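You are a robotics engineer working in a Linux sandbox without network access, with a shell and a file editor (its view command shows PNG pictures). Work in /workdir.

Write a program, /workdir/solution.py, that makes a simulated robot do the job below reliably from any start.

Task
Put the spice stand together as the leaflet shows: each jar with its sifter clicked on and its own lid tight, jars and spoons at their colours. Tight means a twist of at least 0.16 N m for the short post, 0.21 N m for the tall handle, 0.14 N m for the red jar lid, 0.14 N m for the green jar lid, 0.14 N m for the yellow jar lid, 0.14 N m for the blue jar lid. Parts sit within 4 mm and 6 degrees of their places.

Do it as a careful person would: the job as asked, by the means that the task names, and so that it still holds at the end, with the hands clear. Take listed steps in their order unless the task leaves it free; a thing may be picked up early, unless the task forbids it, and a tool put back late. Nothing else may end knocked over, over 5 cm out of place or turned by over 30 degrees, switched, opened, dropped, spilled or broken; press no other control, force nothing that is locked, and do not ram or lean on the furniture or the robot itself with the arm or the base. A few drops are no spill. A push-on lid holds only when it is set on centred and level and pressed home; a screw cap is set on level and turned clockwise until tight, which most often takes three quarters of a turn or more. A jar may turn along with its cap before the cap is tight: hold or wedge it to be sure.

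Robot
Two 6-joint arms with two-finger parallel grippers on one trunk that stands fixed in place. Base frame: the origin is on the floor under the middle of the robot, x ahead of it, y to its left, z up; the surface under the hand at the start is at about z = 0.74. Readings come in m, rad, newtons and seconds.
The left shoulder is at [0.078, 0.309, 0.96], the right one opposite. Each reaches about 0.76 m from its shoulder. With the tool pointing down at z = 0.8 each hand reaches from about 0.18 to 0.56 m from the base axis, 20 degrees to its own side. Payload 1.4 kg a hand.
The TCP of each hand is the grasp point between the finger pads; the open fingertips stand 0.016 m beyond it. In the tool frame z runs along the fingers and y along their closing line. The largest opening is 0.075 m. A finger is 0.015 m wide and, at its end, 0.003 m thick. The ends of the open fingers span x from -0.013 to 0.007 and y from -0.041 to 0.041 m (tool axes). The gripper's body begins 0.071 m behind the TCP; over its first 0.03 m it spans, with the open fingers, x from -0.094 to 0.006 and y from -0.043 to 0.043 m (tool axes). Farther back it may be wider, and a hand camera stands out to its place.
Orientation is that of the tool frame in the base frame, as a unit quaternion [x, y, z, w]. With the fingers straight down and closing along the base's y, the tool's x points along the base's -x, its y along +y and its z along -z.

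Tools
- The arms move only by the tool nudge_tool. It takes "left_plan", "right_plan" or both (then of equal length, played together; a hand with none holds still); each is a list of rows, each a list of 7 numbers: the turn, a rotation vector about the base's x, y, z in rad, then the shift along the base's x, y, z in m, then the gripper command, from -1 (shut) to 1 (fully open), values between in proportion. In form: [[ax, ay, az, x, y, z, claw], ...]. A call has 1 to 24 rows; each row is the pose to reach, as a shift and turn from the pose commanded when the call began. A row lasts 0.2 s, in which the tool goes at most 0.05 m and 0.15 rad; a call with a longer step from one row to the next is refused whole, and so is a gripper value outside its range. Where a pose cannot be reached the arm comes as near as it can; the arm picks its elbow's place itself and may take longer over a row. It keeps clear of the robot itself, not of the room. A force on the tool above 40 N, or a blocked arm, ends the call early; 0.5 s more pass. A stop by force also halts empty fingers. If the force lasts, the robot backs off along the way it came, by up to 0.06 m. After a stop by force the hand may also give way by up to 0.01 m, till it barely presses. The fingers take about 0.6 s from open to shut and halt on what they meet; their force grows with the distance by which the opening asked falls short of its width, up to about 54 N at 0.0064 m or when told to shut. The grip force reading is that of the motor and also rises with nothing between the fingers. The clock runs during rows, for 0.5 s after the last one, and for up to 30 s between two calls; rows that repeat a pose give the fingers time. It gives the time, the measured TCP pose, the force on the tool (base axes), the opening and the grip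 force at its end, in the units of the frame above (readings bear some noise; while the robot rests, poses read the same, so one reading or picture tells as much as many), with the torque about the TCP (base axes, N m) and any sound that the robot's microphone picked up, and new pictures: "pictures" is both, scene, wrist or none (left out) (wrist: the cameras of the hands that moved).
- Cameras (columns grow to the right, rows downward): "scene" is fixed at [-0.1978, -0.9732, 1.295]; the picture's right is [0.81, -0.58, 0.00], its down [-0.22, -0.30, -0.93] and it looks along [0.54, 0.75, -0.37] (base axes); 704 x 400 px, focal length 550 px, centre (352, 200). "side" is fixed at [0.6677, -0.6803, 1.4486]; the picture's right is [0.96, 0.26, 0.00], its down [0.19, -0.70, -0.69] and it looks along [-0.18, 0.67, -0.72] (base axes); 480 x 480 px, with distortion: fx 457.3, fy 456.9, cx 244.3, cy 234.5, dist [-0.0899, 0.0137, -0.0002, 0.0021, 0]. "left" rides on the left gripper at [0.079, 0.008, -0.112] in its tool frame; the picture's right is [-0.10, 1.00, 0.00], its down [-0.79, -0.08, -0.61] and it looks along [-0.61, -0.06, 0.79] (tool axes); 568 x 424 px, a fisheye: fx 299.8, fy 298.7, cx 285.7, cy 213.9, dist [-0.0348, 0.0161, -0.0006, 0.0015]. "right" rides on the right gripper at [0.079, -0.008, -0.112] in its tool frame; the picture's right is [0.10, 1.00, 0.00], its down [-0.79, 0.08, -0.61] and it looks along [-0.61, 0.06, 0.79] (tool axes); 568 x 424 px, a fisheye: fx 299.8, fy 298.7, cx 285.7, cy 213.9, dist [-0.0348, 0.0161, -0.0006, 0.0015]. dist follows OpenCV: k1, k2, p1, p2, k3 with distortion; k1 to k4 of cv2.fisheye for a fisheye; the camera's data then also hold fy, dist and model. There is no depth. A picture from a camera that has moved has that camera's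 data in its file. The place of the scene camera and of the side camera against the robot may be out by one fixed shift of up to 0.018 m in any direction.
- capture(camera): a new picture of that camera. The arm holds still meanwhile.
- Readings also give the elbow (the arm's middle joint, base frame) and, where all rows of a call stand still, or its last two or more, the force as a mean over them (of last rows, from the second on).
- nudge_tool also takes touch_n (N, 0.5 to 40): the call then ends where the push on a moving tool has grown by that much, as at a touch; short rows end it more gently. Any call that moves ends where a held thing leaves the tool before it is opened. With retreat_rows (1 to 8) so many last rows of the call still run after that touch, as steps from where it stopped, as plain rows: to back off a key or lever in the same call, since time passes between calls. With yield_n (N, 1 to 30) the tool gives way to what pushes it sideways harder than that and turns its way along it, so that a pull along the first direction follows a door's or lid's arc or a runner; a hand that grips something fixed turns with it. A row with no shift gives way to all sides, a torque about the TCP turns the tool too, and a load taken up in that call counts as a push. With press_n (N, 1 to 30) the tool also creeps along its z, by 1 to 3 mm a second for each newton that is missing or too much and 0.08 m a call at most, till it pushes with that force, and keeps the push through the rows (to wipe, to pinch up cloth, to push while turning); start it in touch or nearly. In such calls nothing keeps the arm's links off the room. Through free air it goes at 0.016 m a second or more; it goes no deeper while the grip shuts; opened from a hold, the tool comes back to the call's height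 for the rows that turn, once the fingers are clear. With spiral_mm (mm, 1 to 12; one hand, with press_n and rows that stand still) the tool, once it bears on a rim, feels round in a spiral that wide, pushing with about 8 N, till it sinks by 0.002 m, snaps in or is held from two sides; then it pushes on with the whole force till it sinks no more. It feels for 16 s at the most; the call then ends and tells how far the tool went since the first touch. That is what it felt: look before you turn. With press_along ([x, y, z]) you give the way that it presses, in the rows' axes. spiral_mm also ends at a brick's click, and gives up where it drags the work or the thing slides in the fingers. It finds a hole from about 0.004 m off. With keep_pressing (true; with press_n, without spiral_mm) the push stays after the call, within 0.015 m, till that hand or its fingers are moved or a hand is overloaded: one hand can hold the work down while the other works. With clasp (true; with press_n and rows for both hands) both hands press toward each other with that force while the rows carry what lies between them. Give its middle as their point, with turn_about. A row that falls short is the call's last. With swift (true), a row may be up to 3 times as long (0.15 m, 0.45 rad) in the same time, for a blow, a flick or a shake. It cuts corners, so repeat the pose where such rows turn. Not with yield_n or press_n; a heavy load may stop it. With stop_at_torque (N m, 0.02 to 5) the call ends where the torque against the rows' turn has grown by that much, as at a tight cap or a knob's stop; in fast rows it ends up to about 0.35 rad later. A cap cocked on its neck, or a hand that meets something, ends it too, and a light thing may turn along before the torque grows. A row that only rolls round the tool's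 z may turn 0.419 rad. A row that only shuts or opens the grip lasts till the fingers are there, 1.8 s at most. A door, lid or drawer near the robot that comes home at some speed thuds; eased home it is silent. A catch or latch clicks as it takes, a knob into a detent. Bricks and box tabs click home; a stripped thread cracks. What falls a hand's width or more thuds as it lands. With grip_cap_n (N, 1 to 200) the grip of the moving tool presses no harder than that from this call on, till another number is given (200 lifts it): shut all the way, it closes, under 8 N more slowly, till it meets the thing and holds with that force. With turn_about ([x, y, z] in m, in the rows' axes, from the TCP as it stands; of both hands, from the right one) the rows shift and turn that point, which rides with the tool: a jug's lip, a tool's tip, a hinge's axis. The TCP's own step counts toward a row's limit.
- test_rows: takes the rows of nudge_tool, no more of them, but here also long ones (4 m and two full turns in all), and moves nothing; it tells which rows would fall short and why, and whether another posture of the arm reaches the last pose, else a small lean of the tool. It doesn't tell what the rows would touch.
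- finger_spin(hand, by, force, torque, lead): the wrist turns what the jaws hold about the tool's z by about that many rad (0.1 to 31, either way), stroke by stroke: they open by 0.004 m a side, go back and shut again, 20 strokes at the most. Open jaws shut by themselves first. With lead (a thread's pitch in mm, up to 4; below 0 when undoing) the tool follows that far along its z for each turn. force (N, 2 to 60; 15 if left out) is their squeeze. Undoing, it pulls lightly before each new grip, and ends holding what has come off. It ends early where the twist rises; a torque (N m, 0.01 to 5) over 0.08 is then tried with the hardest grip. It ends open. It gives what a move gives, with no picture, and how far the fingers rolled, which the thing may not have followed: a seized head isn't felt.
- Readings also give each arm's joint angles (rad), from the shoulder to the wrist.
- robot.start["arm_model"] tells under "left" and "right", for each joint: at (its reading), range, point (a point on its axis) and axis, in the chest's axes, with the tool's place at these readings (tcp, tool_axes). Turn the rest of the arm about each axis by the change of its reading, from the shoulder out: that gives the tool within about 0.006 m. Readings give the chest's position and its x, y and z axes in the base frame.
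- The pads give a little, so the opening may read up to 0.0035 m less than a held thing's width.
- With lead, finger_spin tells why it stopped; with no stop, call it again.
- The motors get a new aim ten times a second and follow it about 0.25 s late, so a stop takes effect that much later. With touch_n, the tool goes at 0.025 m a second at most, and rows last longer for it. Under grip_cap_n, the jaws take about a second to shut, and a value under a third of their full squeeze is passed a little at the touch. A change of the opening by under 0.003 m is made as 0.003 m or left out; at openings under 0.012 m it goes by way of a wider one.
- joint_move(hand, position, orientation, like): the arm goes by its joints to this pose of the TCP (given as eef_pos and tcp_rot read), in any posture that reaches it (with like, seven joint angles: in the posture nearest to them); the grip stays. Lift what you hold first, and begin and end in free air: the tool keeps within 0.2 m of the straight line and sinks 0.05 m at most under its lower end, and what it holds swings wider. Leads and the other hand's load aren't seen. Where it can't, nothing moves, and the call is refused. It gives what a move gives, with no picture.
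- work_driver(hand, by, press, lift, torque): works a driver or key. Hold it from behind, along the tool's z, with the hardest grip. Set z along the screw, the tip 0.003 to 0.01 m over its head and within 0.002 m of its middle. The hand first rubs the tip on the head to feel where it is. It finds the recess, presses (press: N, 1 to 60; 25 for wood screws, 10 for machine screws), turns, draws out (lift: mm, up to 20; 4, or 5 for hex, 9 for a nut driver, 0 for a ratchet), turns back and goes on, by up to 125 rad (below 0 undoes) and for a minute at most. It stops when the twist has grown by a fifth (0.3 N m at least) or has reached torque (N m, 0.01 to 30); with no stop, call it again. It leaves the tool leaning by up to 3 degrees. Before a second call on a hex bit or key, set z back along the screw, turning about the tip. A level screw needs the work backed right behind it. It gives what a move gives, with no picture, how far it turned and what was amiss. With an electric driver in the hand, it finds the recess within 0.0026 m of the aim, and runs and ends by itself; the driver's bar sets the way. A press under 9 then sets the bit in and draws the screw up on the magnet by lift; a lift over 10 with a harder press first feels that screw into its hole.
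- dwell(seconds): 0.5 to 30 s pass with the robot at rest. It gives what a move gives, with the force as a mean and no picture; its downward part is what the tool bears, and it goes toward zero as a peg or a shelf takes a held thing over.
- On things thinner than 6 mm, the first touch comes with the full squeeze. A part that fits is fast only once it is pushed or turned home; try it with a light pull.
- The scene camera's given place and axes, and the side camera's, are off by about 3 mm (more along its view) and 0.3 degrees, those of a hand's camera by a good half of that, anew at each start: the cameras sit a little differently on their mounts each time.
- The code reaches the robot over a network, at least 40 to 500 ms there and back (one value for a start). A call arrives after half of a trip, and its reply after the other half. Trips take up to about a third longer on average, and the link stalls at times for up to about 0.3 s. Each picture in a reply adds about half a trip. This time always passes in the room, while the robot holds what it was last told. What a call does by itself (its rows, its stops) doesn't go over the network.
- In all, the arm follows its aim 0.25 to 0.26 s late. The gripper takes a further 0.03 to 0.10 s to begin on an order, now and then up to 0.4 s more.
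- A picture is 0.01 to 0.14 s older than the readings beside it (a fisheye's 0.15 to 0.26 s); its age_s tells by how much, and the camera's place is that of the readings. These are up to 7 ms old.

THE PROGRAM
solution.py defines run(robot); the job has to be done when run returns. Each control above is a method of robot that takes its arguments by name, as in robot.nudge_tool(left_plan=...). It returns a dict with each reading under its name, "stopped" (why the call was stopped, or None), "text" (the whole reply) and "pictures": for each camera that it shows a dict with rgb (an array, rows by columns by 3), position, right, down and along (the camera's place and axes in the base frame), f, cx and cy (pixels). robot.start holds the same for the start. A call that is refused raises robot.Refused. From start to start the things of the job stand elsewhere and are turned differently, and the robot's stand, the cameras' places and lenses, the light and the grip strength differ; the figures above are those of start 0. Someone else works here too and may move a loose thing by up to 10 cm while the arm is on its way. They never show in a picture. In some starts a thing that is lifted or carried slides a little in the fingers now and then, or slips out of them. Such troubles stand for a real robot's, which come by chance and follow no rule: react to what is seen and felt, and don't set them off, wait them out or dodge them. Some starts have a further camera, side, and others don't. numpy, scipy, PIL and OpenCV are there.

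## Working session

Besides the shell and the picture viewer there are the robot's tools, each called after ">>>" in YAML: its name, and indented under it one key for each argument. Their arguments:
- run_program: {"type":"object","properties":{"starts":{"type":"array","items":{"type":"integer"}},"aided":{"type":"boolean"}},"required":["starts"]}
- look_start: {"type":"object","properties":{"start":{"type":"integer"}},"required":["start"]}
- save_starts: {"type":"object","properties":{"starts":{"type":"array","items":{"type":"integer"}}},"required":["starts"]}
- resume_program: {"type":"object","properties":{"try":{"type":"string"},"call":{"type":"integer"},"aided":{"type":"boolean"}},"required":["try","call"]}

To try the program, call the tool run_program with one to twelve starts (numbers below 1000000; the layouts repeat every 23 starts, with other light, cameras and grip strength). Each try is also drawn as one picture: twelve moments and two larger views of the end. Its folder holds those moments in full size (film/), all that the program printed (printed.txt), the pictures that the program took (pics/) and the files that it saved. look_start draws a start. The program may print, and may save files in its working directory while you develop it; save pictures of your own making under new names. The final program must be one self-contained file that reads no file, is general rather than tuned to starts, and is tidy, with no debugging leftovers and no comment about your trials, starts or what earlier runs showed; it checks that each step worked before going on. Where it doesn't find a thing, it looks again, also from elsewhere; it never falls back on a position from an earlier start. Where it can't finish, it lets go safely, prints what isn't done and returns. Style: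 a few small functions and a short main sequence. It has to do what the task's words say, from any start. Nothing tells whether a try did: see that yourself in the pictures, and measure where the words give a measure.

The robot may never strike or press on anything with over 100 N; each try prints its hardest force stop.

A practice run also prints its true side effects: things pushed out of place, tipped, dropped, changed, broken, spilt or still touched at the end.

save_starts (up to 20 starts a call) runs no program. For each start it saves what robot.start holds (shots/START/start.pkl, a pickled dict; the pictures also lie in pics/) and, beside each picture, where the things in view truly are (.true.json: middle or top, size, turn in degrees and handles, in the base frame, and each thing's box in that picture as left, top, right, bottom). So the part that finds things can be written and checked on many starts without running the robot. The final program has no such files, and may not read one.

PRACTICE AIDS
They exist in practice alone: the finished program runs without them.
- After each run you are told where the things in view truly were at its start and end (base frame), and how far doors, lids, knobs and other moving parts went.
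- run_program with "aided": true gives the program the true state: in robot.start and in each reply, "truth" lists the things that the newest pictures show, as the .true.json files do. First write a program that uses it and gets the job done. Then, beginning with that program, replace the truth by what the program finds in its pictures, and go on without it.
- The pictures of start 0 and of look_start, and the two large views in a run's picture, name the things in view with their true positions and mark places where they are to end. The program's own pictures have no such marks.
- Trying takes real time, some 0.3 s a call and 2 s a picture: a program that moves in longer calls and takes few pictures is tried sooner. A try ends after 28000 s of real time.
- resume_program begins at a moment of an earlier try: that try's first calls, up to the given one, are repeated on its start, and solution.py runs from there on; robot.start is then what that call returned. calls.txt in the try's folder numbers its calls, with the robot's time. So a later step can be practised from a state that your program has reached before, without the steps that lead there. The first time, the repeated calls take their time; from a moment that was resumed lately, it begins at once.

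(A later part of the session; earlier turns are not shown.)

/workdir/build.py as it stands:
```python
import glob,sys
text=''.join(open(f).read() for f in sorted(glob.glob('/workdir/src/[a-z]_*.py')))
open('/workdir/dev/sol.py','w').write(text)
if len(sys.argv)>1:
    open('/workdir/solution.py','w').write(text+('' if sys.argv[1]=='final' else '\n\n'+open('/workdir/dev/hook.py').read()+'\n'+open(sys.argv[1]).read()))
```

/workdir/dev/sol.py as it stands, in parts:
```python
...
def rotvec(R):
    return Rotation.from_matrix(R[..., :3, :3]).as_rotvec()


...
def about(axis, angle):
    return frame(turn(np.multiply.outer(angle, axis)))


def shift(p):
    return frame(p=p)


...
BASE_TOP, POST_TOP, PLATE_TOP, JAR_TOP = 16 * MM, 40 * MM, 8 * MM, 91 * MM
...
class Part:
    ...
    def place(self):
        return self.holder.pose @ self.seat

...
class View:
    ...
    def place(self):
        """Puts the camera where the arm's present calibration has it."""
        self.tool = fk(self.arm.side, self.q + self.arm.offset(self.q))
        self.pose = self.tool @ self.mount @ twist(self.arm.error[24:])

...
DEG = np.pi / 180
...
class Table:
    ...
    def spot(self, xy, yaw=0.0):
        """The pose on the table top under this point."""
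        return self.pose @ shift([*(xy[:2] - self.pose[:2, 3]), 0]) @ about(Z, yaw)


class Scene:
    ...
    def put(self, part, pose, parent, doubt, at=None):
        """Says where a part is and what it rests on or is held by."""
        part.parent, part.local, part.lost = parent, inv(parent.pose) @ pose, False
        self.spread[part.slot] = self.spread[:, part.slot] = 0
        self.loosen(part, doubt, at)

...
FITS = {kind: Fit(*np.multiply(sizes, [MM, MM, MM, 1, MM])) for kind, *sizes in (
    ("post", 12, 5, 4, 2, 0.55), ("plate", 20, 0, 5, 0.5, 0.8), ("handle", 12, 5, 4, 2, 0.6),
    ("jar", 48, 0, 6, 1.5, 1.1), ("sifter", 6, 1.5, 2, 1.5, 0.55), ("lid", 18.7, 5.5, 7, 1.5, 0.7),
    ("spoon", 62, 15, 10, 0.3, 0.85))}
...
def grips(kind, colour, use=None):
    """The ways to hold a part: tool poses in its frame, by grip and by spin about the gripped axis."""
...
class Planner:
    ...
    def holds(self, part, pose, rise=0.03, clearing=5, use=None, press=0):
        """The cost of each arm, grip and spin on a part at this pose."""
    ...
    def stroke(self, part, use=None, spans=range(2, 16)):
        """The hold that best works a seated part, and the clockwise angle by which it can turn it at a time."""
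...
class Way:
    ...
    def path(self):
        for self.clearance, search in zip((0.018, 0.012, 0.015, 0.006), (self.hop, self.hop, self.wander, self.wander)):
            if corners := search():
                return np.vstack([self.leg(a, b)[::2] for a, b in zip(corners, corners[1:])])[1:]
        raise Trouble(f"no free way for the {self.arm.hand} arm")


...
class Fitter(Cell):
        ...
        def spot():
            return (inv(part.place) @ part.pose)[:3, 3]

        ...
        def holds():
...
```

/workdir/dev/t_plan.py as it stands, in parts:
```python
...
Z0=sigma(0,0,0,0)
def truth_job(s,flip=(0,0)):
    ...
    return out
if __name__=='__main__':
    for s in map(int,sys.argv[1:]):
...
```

```bash
cd /workdir; cat src/e_arm.py; sed -n 1,233p src/b_parts.py
```

```text
# ---------------------------------------------------------------- moving an arm

GIVE = 1.13 / np.array([80, 80, 80, 10, 10, 10])            # rad between a joint and its aim for each N m
DRAG = np.array([5, 16, 9, 8, 9, 6]) / 1000                 # rad by which a moving motor trails its aim
BACKLASH = np.array([2.5, 0.9, 0.3, 0.3, 1.3, 0.7]) / 1000  # rad by which a moving link trails its motor
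OPEN = 75 * MM


class Trouble(Exception):
    """A step did not go as planned."""


def stride(A, B):
    """The way from one pose to another, in the longest rows that the robot takes."""
    return np.maximum(norm(B[..., :3, 3] - A[..., :3, 3]) / 0.045, norm(rotvec(inv(A) @ B)) / 0.135)


def between(A, B, count):
    """Poses on the straight line from A to B."""
    share = np.arange(1, count + 1)[:, None] / count
    return frame(A[:3, :3] @ turn(share * rotvec(inv(A) @ B)), A[:3, 3] + share * (B - A)[:3, 3])


class Arm:
    """One arm. Its true joint angles differ from the readings q by the backlash and by the calibration in error."""
    parent = None

    def __init__(self, robot, hand):
        self.robot, self.hand, self.side = robot, hand, 1 if hand == "left" else -1
        self.error, self.lean, self.seen_at = np.zeros(30), np.zeros(6), np.full(6, 9.0)
        self.q, self.bias, self.opening, self.load = None, np.zeros(6), OPEN, None
        self.width, self.origin, self.snapped = 0, None, False
        self.read(robot.start)
        self.aim = self.q

    def read(self, reply):
        q = np.delete(reply[self.hand + "_joint angles"], 2)
        point = fk(self.side, q)[:3, 3]
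        J = jacobian(self.side, q, point)
        q = q + J.T @ np.linalg.solve(J @ J.T + 0.15 ** 2 * np.eye(3), reply[self.hand + "_eef_pos"] - point)
        if self.q is not None:
            self.lean = np.clip(self.lean + (q - self.q) / BACKLASH, -1, 1)
        self.q, self.gap, self.reply = q, reply[self.hand + "_finger_gap"], reply
        self.snapped |= any(line.startswith("heard") and "snap" in line for line in reply["text"].splitlines())

    def fade(self, q):
        return np.exp(-norm(q - self.seen_at) / 0.4)

    def slack(self, q):
        """How the calibration changes the joint angles in this posture."""
        lever = jacobian(self.side, q, apply(fk(self.side, q), np.array([-0.04, 0, -0.1])))[2]
        stretch = max(0.85 - q[2], 0)
        return np.hstack([np.eye(6) * share for share in (1, lever, stretch, self.fade(q) * (1 + 6 * stretch))])

    def offset(self, q):
        return self.slack(q) @ self.error[:24]

    @property
    def joints(self):
        return self.q - self.lean * BACKLASH + self.offset(self.q)

    @property
    def pose(self):
        return fk(self.side, self.joints)

    def reset(self):
        """Makes the joints aim at where they are."""
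        pose = fk(self.side, self.q)
        try:
            self.read(self.robot.joint_move(hand=self.hand, position=pose[:3, 3].tolist(),
                                            orientation=Rotation.from_matrix(pose[:3, :3]).as_quat().tolist(),
                                            like=np.insert(self.q, 2, 0).tolist()))
            self.aim = ik(self.side, pose)[0]
        except self.robot.Refused:
            self.aim = self.q

    def send(self, aims, openings=None, pictures="none", **options):
        """Plays the joints' aims as rows. Gives the reason for a stop, if there was one."""
        rows, last = [], self.aim
        for q, opening in zip(np.clip(aims, *LIMITS.T), openings or [self.opening] * len(aims)):
            count = int(1.1 * stride(fk(self.side, last), fk(self.side, q)) + 1)
            rows += [[*step, 2 * opening / OPEN - 1] for step in np.linspace(last, q, count + 1)[1:]]
            last, self.opening = q, opening
        for batch in np.array_split(rows, (len(rows) + 23) // 24):
            start, poses = fk(self.side, self.aim), fk(self.side, batch[:, :6])
            plan = np.c_[rotvec(poses[:, :3, :3] @ start[:3, :3].T), (poses - start)[:, :3, 3], batch[:, 6]]
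            self.read(self.robot.nudge_tool(**{self.hand + "_plan": plan.tolist()}, pictures=pictures, **options))
            if reason := self.reply["stopped"] or "out of reach" * ("out of reach" in self.reply["text"]):
                self.reset()
                return reason
            self.aim = batch[-1, :6]
        return None

    def aims(self, path, pace=np.inf):
        """Aims that lead the joints along a path, ahead of them by their friction and backlash."""
        aims, last, lean = [], self.joints, self.lean
        for q in path:
            lean = np.clip(lean + (q - last) / 0.0007, -1, 1)
            lead = lean * (DRAG + BACKLASH) + self.bias - self.offset(q - self.error[:6])
            count = int(stride(fk(self.side, last), fk(self.side, q)) / pace + 1)
            aims += list(np.linspace(last, q, count + 1)[1:] + lead)
            last = q
        return aims

    def drive(self, path, pace=0.9):
        """Goes through free air along a path of the joints, and learns by how much it falls short."""
        aims = self.aims(path, pace)
        if self.send(aims + aims[-1:]):
            raise Trouble(f"the {self.hand} arm was stopped")
        self.bias = np.clip(self.bias + 0.4 * (path[-1] - self.joints), -0.04, 0.04)

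    def glide(self, pose, pace=0.5):
        """Goes straight to a pose."""
        start = self.pose
        self.drive(ik(self.side, between(start, pose, int(stride(start, pose) / 0.4 + 1)))[0], pace)

    def settle(self, pose, point=np.zeros(3), within=0.8 * MM):
        """Glides to a pose, and tries again till a point of the tool frame stands where it should."""
        for k in range(9):
            self.glide(pose, 0.3)
            if norm((apply(self.pose, point) - apply(pose, point)) * [1, 1, 0.4]) < within + (k / 8) ** 2 * 4 * MM:
                return
        raise Trouble(f"the {self.hand} hand does not get where it should")

    def push(self, poses, forces, point=np.zeros(3), pace=0.25, **options):
        """Goes through poses in touch with something, bearing on it with forces at a point of the tool frame."""
        forces = np.broadcast_to(forces, (len(poses), 3))
        path = ik(self.side, np.array(poses))[0]
        aims = [aim + GIVE * (force @ jacobian(self.side, q, apply(pose, point)))
                for aim, q, pose, force in zip(self.aims(path), path, poses, forces)]
        count = int(stride(fk(self.side, self.aim), fk(self.side, aims[0])) / pace + 1)
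        return self.send([*np.linspace(self.aim, aims[0], count + 1)[1:], *aims[1:], aims[-1]], **options)

    @property
    def force(self):
        return np.array(self.reply[self.hand + "_force"])

    def moment(self, axis):
        """The torque that the hand meets about an upright axis through this point."""
        return self.reply[self.hand + "_moment"][2] + np.cross(self.pose[:3, 3] - axis, self.force)[2]

    def relax(self):
        """Stops bearing on anything."""
        self.send([self.q + self.bias] * 2)

    def jaws(self, opening, force=None):
        self.opening = opening
        self.send([self.aim] * 3, **({"grip_cap_n": force} if force else {}))

    def picture(self):
        self.send([self.aim], pictures="wrist")
        return View(self, self.reply["pictures"][self.hand])


# ---------------------------------------------------------------- the parts

COLOURS = ("green", "yellow", "blue", "red")
SHADES = COLOURS + ("white", "wood", "lit", "steel")
BASE_TOP, POST_TOP, PLATE_TOP, JAR_TOP = 16 * MM, 40 * MM, 8 * MM, 91 * MM
SIFTER_FOOT, LID_FOOT = 85 * MM, 75 * MM
HOLE_RADIUS = 24.5 * MM
HOLES = dict(zip(COLOURS, polar(50 * MM, circle(4) + np.pi / 4)))
SOCKETS = dict(zip(COLOURS, polar(67 * MM, circle(4))))
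SPOONS = {"green": (105, 14.5), "yellow": (100, 12), "blue": (96, 9.5), "red": (112, 18)}   # length, bowl's radius


def profiles(kind, colour):
    """A part as turned solids: where each stands, and its corners as (radius, height, shade of the next face)."""
    here = np.eye(4)
    if kind == "base":
        return [(here, [(0, 0, None), (81.8, 0, None), (81.8, 16, "white"), (0, 16, None)]),
                (here, [(3.9, 16, "steel"), (3.9, 28, "steel"), (0, 28, None)])]
    if kind == "stand":
        return [(here, [(0, 0, None), (91, 0, "white"), (91, 122, "white"), (20, 122, None), (20, 165, None)])]
    if kind == "post":
        return [(here, [(0, 0, "steel"), (4.2, 0, "wood"), (13.4, 0, "wood"), (13.4, 40, "wood"), (0, 40, None)]),
                (here, [(3.9, 40, "steel"), (3.9, 60, "steel"), (0, 60, None)])]
    if kind == "handle":
        corners = [(4.2, 0), (11, 0), (11, 14), (7.5, 27), (7.3, 65), (15, 77), (15, 91), (11, 97), (0, 97)]
        return [(here, [(0, 0, "steel")] + [(r, z, "wood") for r, z in corners])]
    if kind == "plate":
        solids = [(here, [(0, 0, None), (81.7, 0, "white"), (81.7, 8, "white"), (0, 8, None)])]
        for c in COLOURS:
            solids += [(shift(HOLES[c]), [(31, 8, None), (30, 8, c), (25.3, 8, None), (24.5, 8, None)]),
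                       (shift(SOCKETS[c]), [(11, 8, None), (9.7, 8, c), (9.7, 22, c), (0, 22, None)])]
        return solids
    if kind == "jar":
        spice = "lit" if colour == "blue" else colour
        return [(here, [(23, 0, None), (23, 19, "glass"), (23, 70, "glass"), (18, 78, "glass"), (18, 91, None)]),
                (here, [(23, 19, colour), (23, 25.2, "lit"), (23, 49.9, colour), (23, 60.1, None), (23, 61, None)]),
                (here, [(21.3, 61, spice), (21.3, 68.7, spice), (13.7, 76, spice), (13.7, 80.8, spice),
                        (0, 80.8, None)])]
    if kind == "spoon":
        length, r = SPOONS[colour]
        bowl = [(r * np.sin(a), -r * np.cos(a), colour) for a in np.linspace(0, np.pi / 2, 4)] + [(0, 0, None)]
        return [(here, [(0, 0, colour), (5.25, 0, colour), (5.25, 68, colour), (4, 77, None)]),
                (shift([4.5 * MM, 0, (length - r) * MM]) @ about(Y, np.pi / 2), bowl)]
    r, h, shade = (18.5, 8.7, "white") if kind == "sifter" else (22.9, 20.6, colour)
    return [(here, [(0, 0, shade), (r, 0, shade), (r, h, shade), (0, h, None)])]


class Shape:
    """The edges that a part can show, and the cylinders that it fills."""

    def __init__(self, kind, colour):
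        rims, flanks, rods = [], [], []
        for T, corners in profiles(kind, colour):
            rz = np.array([c[:2] for c in corners], float) * MM
            run = unit(np.diff(rz, axis=0))
            normal = run[:, ::-1] * [1, -1]
            for k, (_, _, shade) in enumerate(corners[:-1]):
                (r0, z0), (r1, z1) = rz[k], rz[k + 1]
                if z1 > z0:
                    rods.append([*apply(T, z0 * Z), *T[:3, 2], z1 - z0, max(r0, r1), min(r0, r1) * (shade != "glass")])
                if shade not in SHADES:
                    continue
                count = int(np.ceil((z1 - z0) / (4 * MM)))
                for r, z in rz[k] + np.outer(np.arange(count) + 0.5, rz[k + 1] - rz[k]) / max(count, 1):
                    flanks += [[*apply(T, z * Z), *T[:3, 2], r, *normal[k], s, SHADES.index(shade)] for s in (1, -1)]
                for end, other in ((k, k - 1), (k + 1, k + 1)):
                    if rz[end, 0] == 0 or not 0 <= other < len(run):
                        continue
                    inward = run[k] * (k - other)
                    painted = shade not in ("lit", corners[other][2])
                    if painted or inward @ normal[other] < 0:
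                        out = polar(1, circle(max(12, int(rz[end, 0] / (0.7 * MM))))) @ T[:3, :3].T
                        P, own, next_to, into = (out * a + T[:3, 2] * b for a, b in
                                                 (rz[end], normal[k], normal[other], inward))
                        rims.append(np.c_[P + T[:3, 3], np.cross(out, T[:3, 2]), into,
                                          np.full(len(out), SHADES.index(shade)), own, next_to,
                                          np.full(len(out), painted)])
        self.rims, self.flanks, self.rods = np.vstack(rims), np.array(flanks), np.array(rods)
        self.skin = np.vstack([apply(T, polar(r * MM, circle(max(6, int(r / 3)))) + z * MM * Z)
                               for T, corners in profiles(kind, colour) for r, z, _ in corners if r])

    def outline(self, eye):
        """Rows of point, tangent, inward direction and shade for the edges that face this eye."""
        sight = unit(eye - self.rims[:, :3])
        own, other = (sight * self.rims[:, 10:13]).sum(1), (sight * self.rims[:, 13:16]).sum(1)
        rims = self.rims[(own > 0.12) & ((other < 0) | (self.rims[:, 16] > 0)), :10]
        centre, axis = self.flanks[:, :3], self.flanks[:, 3:6]
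        r, nr, nz, sign, shade = self.flanks[:, 6:].T[..., None]
        height = ((eye - centre) * axis).sum(1)[:, None]
        toward = eye - centre - height * axis
        cos = (r - nz / nr * height) / np.maximum(norm(toward), 1e-6)[:, None]
        out = unit(toward) * cos + np.cross(axis, unit(toward)) * sign * np.sqrt(np.maximum(1 - cos ** 2, 0))
        flanks = np.c_[centre + r * out, nr * axis - nz * out, -nr * out - nz * axis, shade]
        return np.vstack([rims, flanks[np.abs(cos[:, 0]) < 0.9]])


class Part:
    """One thing of the job. Its frame has z along its axis and the origin at its foot."""

    def __init__(self, kind, colour=None):
        self.kind, self.colour = kind, colour
        self.name = f"{colour} {kind}" if colour else kind
        self.shape = Shape(kind, colour)
        rods = self.shape.rods
        ends = np.vstack([rods[:, :3], rods[:, :3] + rods[:, 3:6] * rods[:, 6:7]])
        self.height = SPOONS[colour][0] * MM if kind == "spoon" else ends[:, 2].max()
        self.radius = rods[:, 7].max()
        self.reach = norm(self.shape.skin - self.height / 2 * Z).max()
        self.round, self.long = kind not in ("plate", "spoon"), kind in ("post", "handle", "spoon")
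        self.parent, self.local, self.slot = None, np.eye(4), None
        self.holder, self.seat = None, None
        self.lost, self.seated, self.done, self.evidence = True, False, False, 0

    @property
    def found(self):
        return not self.lost and getattr(self.parent, "found", True)

    @property
    def vague(self):
        return not self.seated and (self.lost or self.evidence < 0.42)

    @property
    def wooden(self):
        return self.kind in ("post", "handle")

    @property
    def socketed(self):
        """Whether it is a spoon that was last known to be in its socket."""
        return self.kind == "spoon" and self.parent is self.holder

    @property
    def loose(self):
        return not self.seated and self.kind not in ("base", "plate", "stand")

    @property
    def pose(self):
        return self.parent.pose @ self.local

    @property
    def middle(self):
        return apply(self.pose, self.height / 2 * Z)

    @property
    def lying(self):
        return self.pose[2, 2] < 0.7

    @property
    def place(self):
        return self.holder.pose @ self.seat

    @property
    def skew(self):
        """The angle by which a spoon has to turn in its socket for its bowl to open outward."""
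        return np.angle(complex(*self.seat[:2, 3]) / complex(*self.local[:2, 0]))

    def spins(self, pose):
        """Whether the part can be put there however it is turned about its axis."""
        return self.round or (self.kind == "spoon" and pose[2, 2] > 0.7)

    def rest(self, lying):
        """Its pose when it rests on a surface with its middle over the origin."""
        if not lying:
            return np.eye(4)
        if self.kind == "spoon":
            length, r = SPOONS[self.colour]
            foot, slope = 5 * MM, (r - 9.5) / (length - r)
        else:
            foot, slope = {"post": (13.5 * MM, 0), "handle": (11 * MM, 0.052), "jar": (23 * MM, 0)}[self.kind]
        return shift([self.height / 2, 0, foot]) @ about(Y, slope - np.pi / 2)

    def attitudes(self):
        """The rests in which to look for it: the one in which it is laid out and, later, one after a fall."""
        if self.kind == "plate":
            heights = [BASE_TOP + POST_TOP] if self.seated else [12 * MM] + [0] * bool(self.parent)
            return [shift(height * Z) for height in heights]
        topples = self.parent and (self.wooden or self.kind == "jar")
        return [self.rest(self.long)] + ([self.rest(not self.long)] if topples else [])

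    def rods(self, pose=None):
        pose = self.pose if pose is None else pose
        rods = self.shape.rods
        return np.c_[apply(pose, rods[:, :3]), rods[:, 3:6] @ pose[:3, :3].T, rods[:, 6:]]

    def distance(self, points):
        """How far the points keep from this part."""
        local = apply(inv(self.pose), points)
        nearest = np.full(points.shape[:-1], np.inf)
        for k, rod in enumerate(self.shape.rods):
            along = (local - rod[:3]) @ rod[3:6]
            side = np.sqrt(np.maximum(((local - rod[:3]) ** 2).sum(-1) - along ** 2, 0)) - rod[7]
            if self.kind == "plate" and k == 0:
                side = np.maximum(side, HOLE_RADIUS - norm(np.abs(local[..., :2]) - HOLES["green"][:2]))
            end = np.abs(along - rod[6] / 2) - rod[6] / 2
            outside = np.hypot(np.maximum(side, 0), np.maximum(end, 0))
            nearest = np.minimum(nearest, outside + np.minimum(np.maximum(side, end), 0))
        return nearest


# ---------------------------------------------------------------- the hand

def finger_balls():
    """One finger as balls (x, y, z, radius), its pad lying in the plane y = 0."""
    levels, width, thick = (-62, -52, -45, -35, -20, 0, 16), (102, 102, 78, 57, 39, 20, 6), (26, 26, 20, 16, 10, 6, 3)
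    balls = []
    for z in (14.5, 11, 6.5, 1, -6, -14, -23, -33, -44, -58):
        r, far = np.interp(z, levels, thick) / 2, np.interp(z, levels, width)
        balls += [(x, r, z, r) for x in np.linspace(6 - r, r - far, 3 if z > 5 else 4 if z > -10 else 5)]
    return np.array(balls) * MM


FINGER, EYE = finger_balls(), np.array([79, 0, -112]) * MM
BODY = np.array([(x, y, -78, 15) for x in (-6, -31, -57, -82) for y in (-31, 0, 31)]
                + [(-44, 0, z, 35) for z in (-108, -140)]) * MM


def hand_balls(side, gap):
    """Fingers, body and, last, the camera on its stick, as balls in the tool frame, for one or many openings."""
    camera = [(x, 8 * side, -122, 7) for x in (0, 14, 28, 42, 56, 70)] + [(87, 9 * side, -122, 19)]
    balls = np.vstack([FINGER, FINGER * [1, -1, 1, 1], BODY, np.array(camera) * MM])
    travel = np.repeat([0.5, -0.5, 0], [len(FINGER), len(FINGER), len(BODY) + len(camera)])
    return balls + np.multiply.outer(gap, np.outer(travel, [0, 1, 0, 0]))


def arm_balls(side, q, gap):
    """Centres and radii of hand, wrist and forearm, with a margin that grows away from the TCP."""
    chain, hand = links(side, q), hand_balls(side, gap)
    elbow, wrist, knuckle = (chain[k][..., :3, 3] for k in (2, 3, 4))
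    limb = np.stack([knuckle, wrist, 0.75 * wrist + 0.25 * elbow, (wrist + elbow) / 2], -2)
    motor, shut = apply(chain[4], np.outer([0.045, 0.08], X)), hand_balls(side, 0)
    radii = np.r_[shut[:, 3] + 0.03 * np.maximum(norm(shut[:, :3]) - 0.02, 0), np.full(4, 0.04), np.full(2, 0.037)]
    return np.concatenate([apply(chain[6], hand[..., :3]), limb, motor], -2), radii
```

```bash
cd /workdir; python3 build.py; cat > dev/t_sock.py <<'EOF'
"""cost of putting each spoon against the azimuth of its socket, on a finished stand"""
import sys; sys.path[:0]=['/workdir/dev','/workdir']
from t_plan import *
np.set_printoptions(precision=1,suppress=True,linewidth=200)
def finished(s,at=None):
    job=truth_job(s); sc=job.scene
    if at is not None: sc.put(sc.base,sc.table.spot(np.r_[at,0]),sc.table,Z0)
    return job
def build(job,yaw):
    sc=job.scene; sc.plate.seat=shift(POST_TOP*Z)@about(Z,yaw-rotvec(sc.base.pose)[2])
    for p in sum(sc.steps[:-1],[]): sc.put(p,p.place,p.holder,Z0); p.seated=p.done=True
def put_cost(job,sp):
    return (job.planner.holds(sp,sp.place@shift(FITS['spoon'].rest*Z),.062)+grips('spoon',sp.colour).blind)
if __name__=='__main__':
    job=finished(13,(.431,-.058)); sc=job.scene
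    print('hull',job.planner.hull.round(2).tolist())
    for a in range(-45,50,5):
        row=[]
        for k,sp in enumerate(sc.spoons):
            build(job,(a-90*k)*DEG); c=put_cost(job,sp); row.append('%s L%.1f R%.1f'%(sp.colour[0],c[0].min(),c[1].min()))
        print(a,*row,'lids',np.array([job.planner.stroke(l).cost for l in sc.lids]),flush=True)
EOF
time python3 dev/t_sock.py
```

```text
hull [[-0.99, 0.1, 0.35], [-1.0, -0.01, 0.34], [1.0, -0.04, -0.73], [-0.17, -0.99, -0.24], [-0.64, -0.76, 0.05], [0.85, -0.53, -0.73], [0.92, 0.39, -0.75], [0.65, 0.76, -0.64], [0.16, 0.99, -0.35], [0.22, -0.97, -0.47], [0.46, -0.89, -0.58], [-0.2, 0.98, -0.17], [-0.09, 1.0, -0.22]]
-45 g Linf R1.4 y Linf R1.4 b Linf R1.3 r Linf R1.5 lids [6.2 9.2 7.4 6.1]
-40 g Linf R1.6 y Linf R1.6 b Linf R1.5 r Linf R1.7 lids [6.2 8.9 6.9 6.1]
-35 g Linf R1.6 y Linf R1.6 b Linf R1.5 r Linf R1.7 lids [6.1 9.6 7.  6. ]
-30 g Linf R1.6 y Linf R1.6 b Linf R1.5 r Linf R1.7 lids [ 6.1 10.1  6.3  6. ]
-25 g Linf R1.7 y Linf R1.6 b Linf R1.5 r Linf R1.8 lids [ 6.3 11.8  6.4  5.9]
-20 g Linf R2.9 y Linf R2.8 b Linf R2.6 r Linf R3.0 lids [6.4 9.3 6.6 5.9]
-15 g Linf R4.4 y Linf R4.4 b Linf R4.4 r Linf R4.5 lids [6.4 9.3 6.4 5.8]
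-10 g Linf Rinf y Linf Rinf b Linf Rinf r Linf Rinf lids [6.5 7.7 6.5 5.8]
-5 g Linf Rinf y Linf Rinf b Linf Rinf r Linf Rinf lids [6.7 7.7 6.4 5.9]
0 g Linf Rinf y Linf Rinf b Linf Rinf r Linf Rinf lids [6.4 7.7 6.4 5.9]
5 g Linf Rinf y Linf Rinf b Linf Rinf r Linf Rinf lids [6.3 7.7 6.1 6. ]
10 g Linf Rinf y Linf Rinf b Linf Rinf r Linf Rinf lids [7.1 7.7 6.1 6. ]
15 g L1.9 Rinf y L1.9 Rinf b L1.8 Rinf r L2.0 Rinf lids [6.9 7.7 6.2 6.1]
20 g L1.6 Rinf y L1.6 Rinf b L1.5 Rinf r L1.7 Rinf lids [7.2 7.4 6.2 6.1]
25 g L1.6 Rinf y L1.6 Rinf b L1.5 Rinf r L1.7 Rinf lids [7.7 7.7 6.2 6.1]
30 g L1.5 Rinf y L1.5 Rinf b L1.5 Rinf r L1.7 Rinf lids [7.9 7.7 6.1 6.1]
35 g L1.4 Rinf y L1.4 Rinf b L1.3 Rinf r L1.5 Rinf lids [7.9 7.5 6.1 6.1]
40 g L1.4 Rinf y L1.4 Rinf b L1.3 Rinf r L1.5 Rinf lids [7.8 7.7 6.1 6.2]
45 g L1.4 Rinf y L1.4 Rinf b L1.3 Rinf r L1.5 Rinf lids [9.2 7.4 6.1 6.2]
real	0m36.254s
user	0m35.480s
sys	0m0.804s
```

```bash
cd /workdir; head -5 runs/059_start154/calls.txt; wc -l runs/059_start154/calls.txt; for s in 154 156 159; do echo == $s; cat runs/059_start$s/printed.txt; grep -n -B2 -A1 joint_move runs/059_start$s/calls.txt | cut -c1-200 | head -60; done
```

```text
1 0.8 s joint_move
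2 1.6 s joint_move
3 3.8 s nudge_tool
4 5.6 s nudge_tool
5 6.4 s nudge_tool
1714 runs/059_start154/calls.txt
== 154
the right arm was stopped
the right arm was stopped
the left arm was stopped
The spice stand is put together.
1:1 0.8 s joint_move
2:2 1.6 s joint_move
3-3 3.8 s nudge_tool
--
92-92 234.4 s nudge_tool
93-93 259.4 s nudge_tool
94:94 260.2 s joint_move
95:95 261.0 s joint_move
96:96 261.8 s joint_move
97-97 263.0 s nudge_tool
--
102-102 274.9 s nudge_tool
103-103 276.3 s nudge_tool
104:104 277.1 s joint_move
105:105 277.9 s joint_move
106:106 278.7 s joint_move
107-107 279.9 s nudge_tool
--
145-145 362.5 s nudge_tool
146-146 365.0 s nudge_tool
147:147 365.8 s joint_move
148:148 366.6 s joint_move
149-149 367.9 s nudge_tool
150:150 368.7 s joint_move
151-151 373.0 s nudge_tool
--
257-257 603.1 s nudge_tool
258-258 604.4 s nudge_tool
259:259 605.2 s joint_move
260-260 606.6 s nudge_tool
--
498-498 1102.8 s nudge_tool
499-499 1106.5 s nudge_tool
500:500 1107.3 s joint_move
501-501 1108.7 s nudge_tool
--
1168-1168 2286.8 s nudge_tool
1169-1169 2291.6 s nudge_tool
1170:1170 2292.4 s joint_move
1171-1171 2294.8 s nudge_tool
--
1179-1179 2309.2 s nudge_tool
1180-1180 2310.4 s nudge_tool
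1181:1181 2311.2 s joint_move
1182-1182 2313.4 s nudge_tool
--
1304-1304 2539.8 s nudge_tool
1305-1305 2540.8 s nudge_tool
1306:1306 2541.6 s joint_move
1307-1307 2544.4 s nudge_tool
== 156
the left arm was stopped
The spice stand is put together.
1:1 0.8 s joint_move
2:2 1.6 s joint_move
3-3 3.4 s nudge_tool
--
209-209 469.6 s nudge_tool
210-210 471.1 s nudge_tool
211:211 471.9 s joint_move
212-212 473.3 s nudge_tool
--
257-257 573.2 s nudge_tool
258-258 574.8 s nudge_tool
259:259 575.5 s joint_move
260-260 576.9 s nudge_tool
--
738-738 1480.2 s nudge_tool
739-739 1481.6 s nudge_tool
740:740 1482.3 s joint_move
741:741 1483.1 s joint_move
742-742 1484.5 s nudge_tool
743-743 1485.7 s nudge_tool
744:744 1486.5 s joint_move
745-745 1490.5 s nudge_tool
--
1036-1036 2027.2 s nudge_tool
1037-1037 2029.4 s nudge_tool
1038:1038 2030.2 s joint_move
1039-1039 2032.5 s nudge_tool
1040-1040 2033.8 s nudge_tool
1041:1041 2034.6 s joint_move
1042-1042 2036.9 s nudge_tool
--
1280-1280 2475.4 s nudge_tool
1281-1281 2476.8 s nudge_tool
1282:1282 2477.6 s joint_move
1283-1283 2480.4 s nudge_tool
== 159
the left arm was stopped
The spice stand is put together.
1:1 0.9 s joint_move
2:2 1.7 s joint_move
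3-3 4.2 s nudge_tool
--
324-324 756.9 s nudge_tool
325-325 759.3 s nudge_tool
326:326 760.1 s joint_move
327:327 761.0 s joint_move
328-328 762.4 s nudge_tool
329:329 763.3 s joint_move
330-330 765.6 s nudge_tool
--
1300-1300 2617.1 s nudge_tool
1301-1301 2619.9 s nudge_tool
1302:1302 2620.8 s joint_move
1303-1303 2623.4 s nudge_tool
```

```bash
cd /workdir; cat dev/sheet.py; cat dev/replay.py; ls runs/059_start151/pics | grep -v json | tr '\n' ' ' | cut -c1-2500; grep -n joint_move runs/059_start151/calls.txt
```

```text
import sys,glob,cv2,numpy as np
# sheet.py run first last [cols] [scale]
run,a,b=sys.argv[1],int(sys.argv[2]),int(sys.argv[3]); cols=int(sys.argv[4]) if len(sys.argv)>4 else 3; sc=float(sys.argv[5]) if len(sys.argv)>5 else .6
ims=[cv2.resize(cv2.imread(f),None,fx=sc,fy=sc,interpolation=cv2.INTER_AREA) for f in sorted(glob.glob(f'/workdir/runs/{run}/v/*.jpg')) if a<=int(f[-8:-4])<=b][:16]
ims+=[ims[0]*0]*(-len(ims)%cols)
cv2.imwrite('/workdir/pics/sheet.jpg',np.vstack([np.hstack(ims[i:i+cols]) for i in range(0,len(ims),cols)]))
"""Views rebuilt from a run's saved pictures"""
import sys,json,glob,pickle; sys.path[:0]=['/workdir/dev','/workdir']
from sol import *
np.set_printoptions(precision=3,suppress=True,linewidth=200)
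class R:
    Refused=KeyError
    def __init__(s,n): s.start=pickle.load(open(f'/workdir/shots/{n}/start.pkl','rb'))
def cam(p): return frame(Rotation.from_matrix(np.transpose([p[k] for k in('right','down','along')])).as_matrix(),p['position'])
def cell(n):
    job=Job(R(n))
    for a in job.arms: a.mount0=inv(fk(a.side,a.q))@cam(job.robot.start['pictures'][a.hand])
    return job
def views(job,run,a,b):
    out=[]
    for f in sorted(glob.glob(f'/workdir/runs/{run}/pics/*.png')):
        n,hand=f.split('/')[-1][:-4].split('_')
        if a<=int(n)<=b and hand in('left','right'):
            p=json.load(open(f[:-3]+'json')); p['rgb']=cv2.imread(f)[...,::-1].copy(); arm=job.arms[hand=='right']
            arm.q=ik(arm.side,cam(p)@inv(arm.mount0))[0]; arm.gap=OPEN; out.append(View(arm,p))
    return out
def survey(job,V):
    job.tour=lambda:V; job.find_wooden=lambda p,v:None
    for a in job.arms: a.reset=lambda:None
    job.survey()
000_left.png 000_right.png 000_scene.png 000_side.png 006_left.png 008_left.png 011_left.png 013_left.png 016_left.png 018_left.png 022_left.png 025_left.png 029_right.png 031_right.png 034_right.png 036_right.png 039_right.png 041_right.png 045_right.png 048_right.png 052_left.png 056_right.png 060_left.png 064_right.png 067_right.png 072_left.png 075_left.png 077_left.png 079_left.png 082_left.png 084_left.png 086_left.png 090_left.png 092_left.png 096_right.png 098_right.png 100_right.png 1011_right.png 1014_right.png 1027_right.png 1031_right.png 1033_right.png 1035_right.png 103_right.png 1045_right.png 1054_right.png 105_right.png 1066_right.png 107_right.png 1081_right.png 1091_right.png 1101_right.png 1109_right.png 111_right.png 1124_right.png 1126_right.png 1128_right.png 1130_right.png 1134_right.png 1137_right.png 1139_right.png 113_right.png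 1158_right.png 1161_right.png 116_right.png 1186_right.png 1189_right.png 118_right.png 1208_right.png 120_right.png 1211_right.png 1217_right.png 1221_right.png 1223_right.png 1225_right.png 1237_right.png 1247_right.png 124_right.png 1257_right.png 1265_right.png 1281_right.png 1289_right.png 128_right.png 1305_right.png 130_right.png 1313_right.png 1328_right.png 1338_right.png 1348_right.png 1350_right.png 1352_right.png 1354_right.png 1361_right.png 1363_right.png 1365_right.png 1372_right.png 1376_right.png 1378_right.png 137_right.png 1380_right.png 1390_right.png 1398_right.png 139_right.png 1406_right.png 1417_right.png 141_right.png 1427_right.png 1436_right.png 143_right.png 1444_right.png 1458_right.png 1460_right.png 1462_right.png 1464_right.png 1469_right.png 1471_right.png 1473_right.png 1478_right.png 1482_right.png 1484_right.png 1486_right.png 1502_right.png 1518_right.png 152_right.png 1535_right.png 1551_right.png 155_right.png 1560_right.png 1576_right.png 157_right.png 1587_right.png 1590_left.png 1592_left.png 1594_left.png 159_right.png 1600_left.png 1603_left.png 1605_left.png 1607_left.png 1616_left.png 161_right.png 1621_left.png 1626_right.png 1631_left.png 1635_right.png 1637_right.png 1645_left.png 1649_right.png 1653_left.png 1656_right.png 1658_right.png 1660_right.png 1665_right.png 1672_right.png 1676_right.png 1678_right.png 1680_right.png 1689_right.png 1695_right.png 1699_left.png 1702_right.png 1704_right.png 1706_right.png 170_right.png 1714_right.png 1717_left.png 1720_right.png 1729_left.png 172_right.png 1731_left.png 1733_left.png 1735_left.png 1737_left.png 1739
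1:1 0.8 s joint_move
2:2 1.7 s joint_move
276:276 650.7 s joint_move
279:279 655.9 s joint_move
359:359 793.6 s joint_move
363:363 798.2 s joint_move
1180:1180 2387.6 s joint_move
1653:1653 3293.5 s joint_move
1654:1654 3294.4 s joint_move
1655:1655 3295.5 s joint_move
1656:1656 3296.4 s joint_move
1657:1657 3297.5 s joint_move
1658:1658 3298.3 s joint_move
1694:1694 3372.0 s joint_move
1695:1695 3372.8 s joint_move
1696:1696 3373.9 s joint_move
1697:1697 3374.7 s joint_move
1698:1698 3375.8 s joint_move
1699:1699 3376.7 s joint_move
1736:1736 3453.9 s joint_move
1737:1737 3454.8 s joint_move
1825:1825 3643.6 s joint_move
1826:1826 3644.4 s joint_move
1827:1827 3645.5 s joint_move
1828:1828 3646.3 s joint_move
1829:1829 3647.4 s joint_move
1830:1830 3648.3 s joint_move
1866:1866 3727.1 s joint_move
1867:1867 3728.0 s joint_move
1868:1868 3729.1 s joint_move
1869:1869 3729.9 s joint_move
1870:1870 3731.0 s joint_move
1871:1871 3731.9 s joint_move
1907:1907 3803.8 s joint_move
1908:1908 3804.6 s joint_move
```

```bash
cd /workdir; cat > dev/psheet.py <<'EOF'
import sys,glob,cv2,numpy as np,os
# psheet.py run first last [cols] [scale] [every]: sheet of a run's own pictures
run,a,b=sys.argv[1],int(sys.argv[2]),int(sys.argv[3]); cols=int(sys.argv[4]) if len(sys.argv)>4 else 4; sc=float(sys.argv[5]) if len(sys.argv)>5 else .55; ev=int(sys.argv[6]) if len(sys.argv)>6 else 1
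num=lambda f:int(os.path.basename(f).split('_')[0])
fs=[f for f in sorted(glob.glob(f'/workdir/runs/{run}/pics/*.png'),key=num) if a<=num(f)<=b][::ev][:25]
ims=[cv2.putText(cv2.resize(cv2.imread(f),None,fx=sc,fy=sc,interpolation=cv2.INTER_AREA),os.path.basename(f)[:-4],(5,18),0,.6,(0,0,255),2) for f in fs]
ims+=[ims[0]*0]*(-len(ims)%cols)
cv2.imwrite('/workdir/pics/sheet.jpg',np.vstack([np.hstack(ims[i:i+cols]) for i in range(0,len(ims),cols)]))
print([num(f) for f in fs])
EOF
python3 dev/psheet.py 059_start151 370 600 5 .5 2
```

```text
[379, 388, 398, 409, 417, 421, 425, 430, 436, 440, 444, 448, 454, 458, 464, 468, 479, 485, 492, 503, 507, 516, 520, 538, 555]
```

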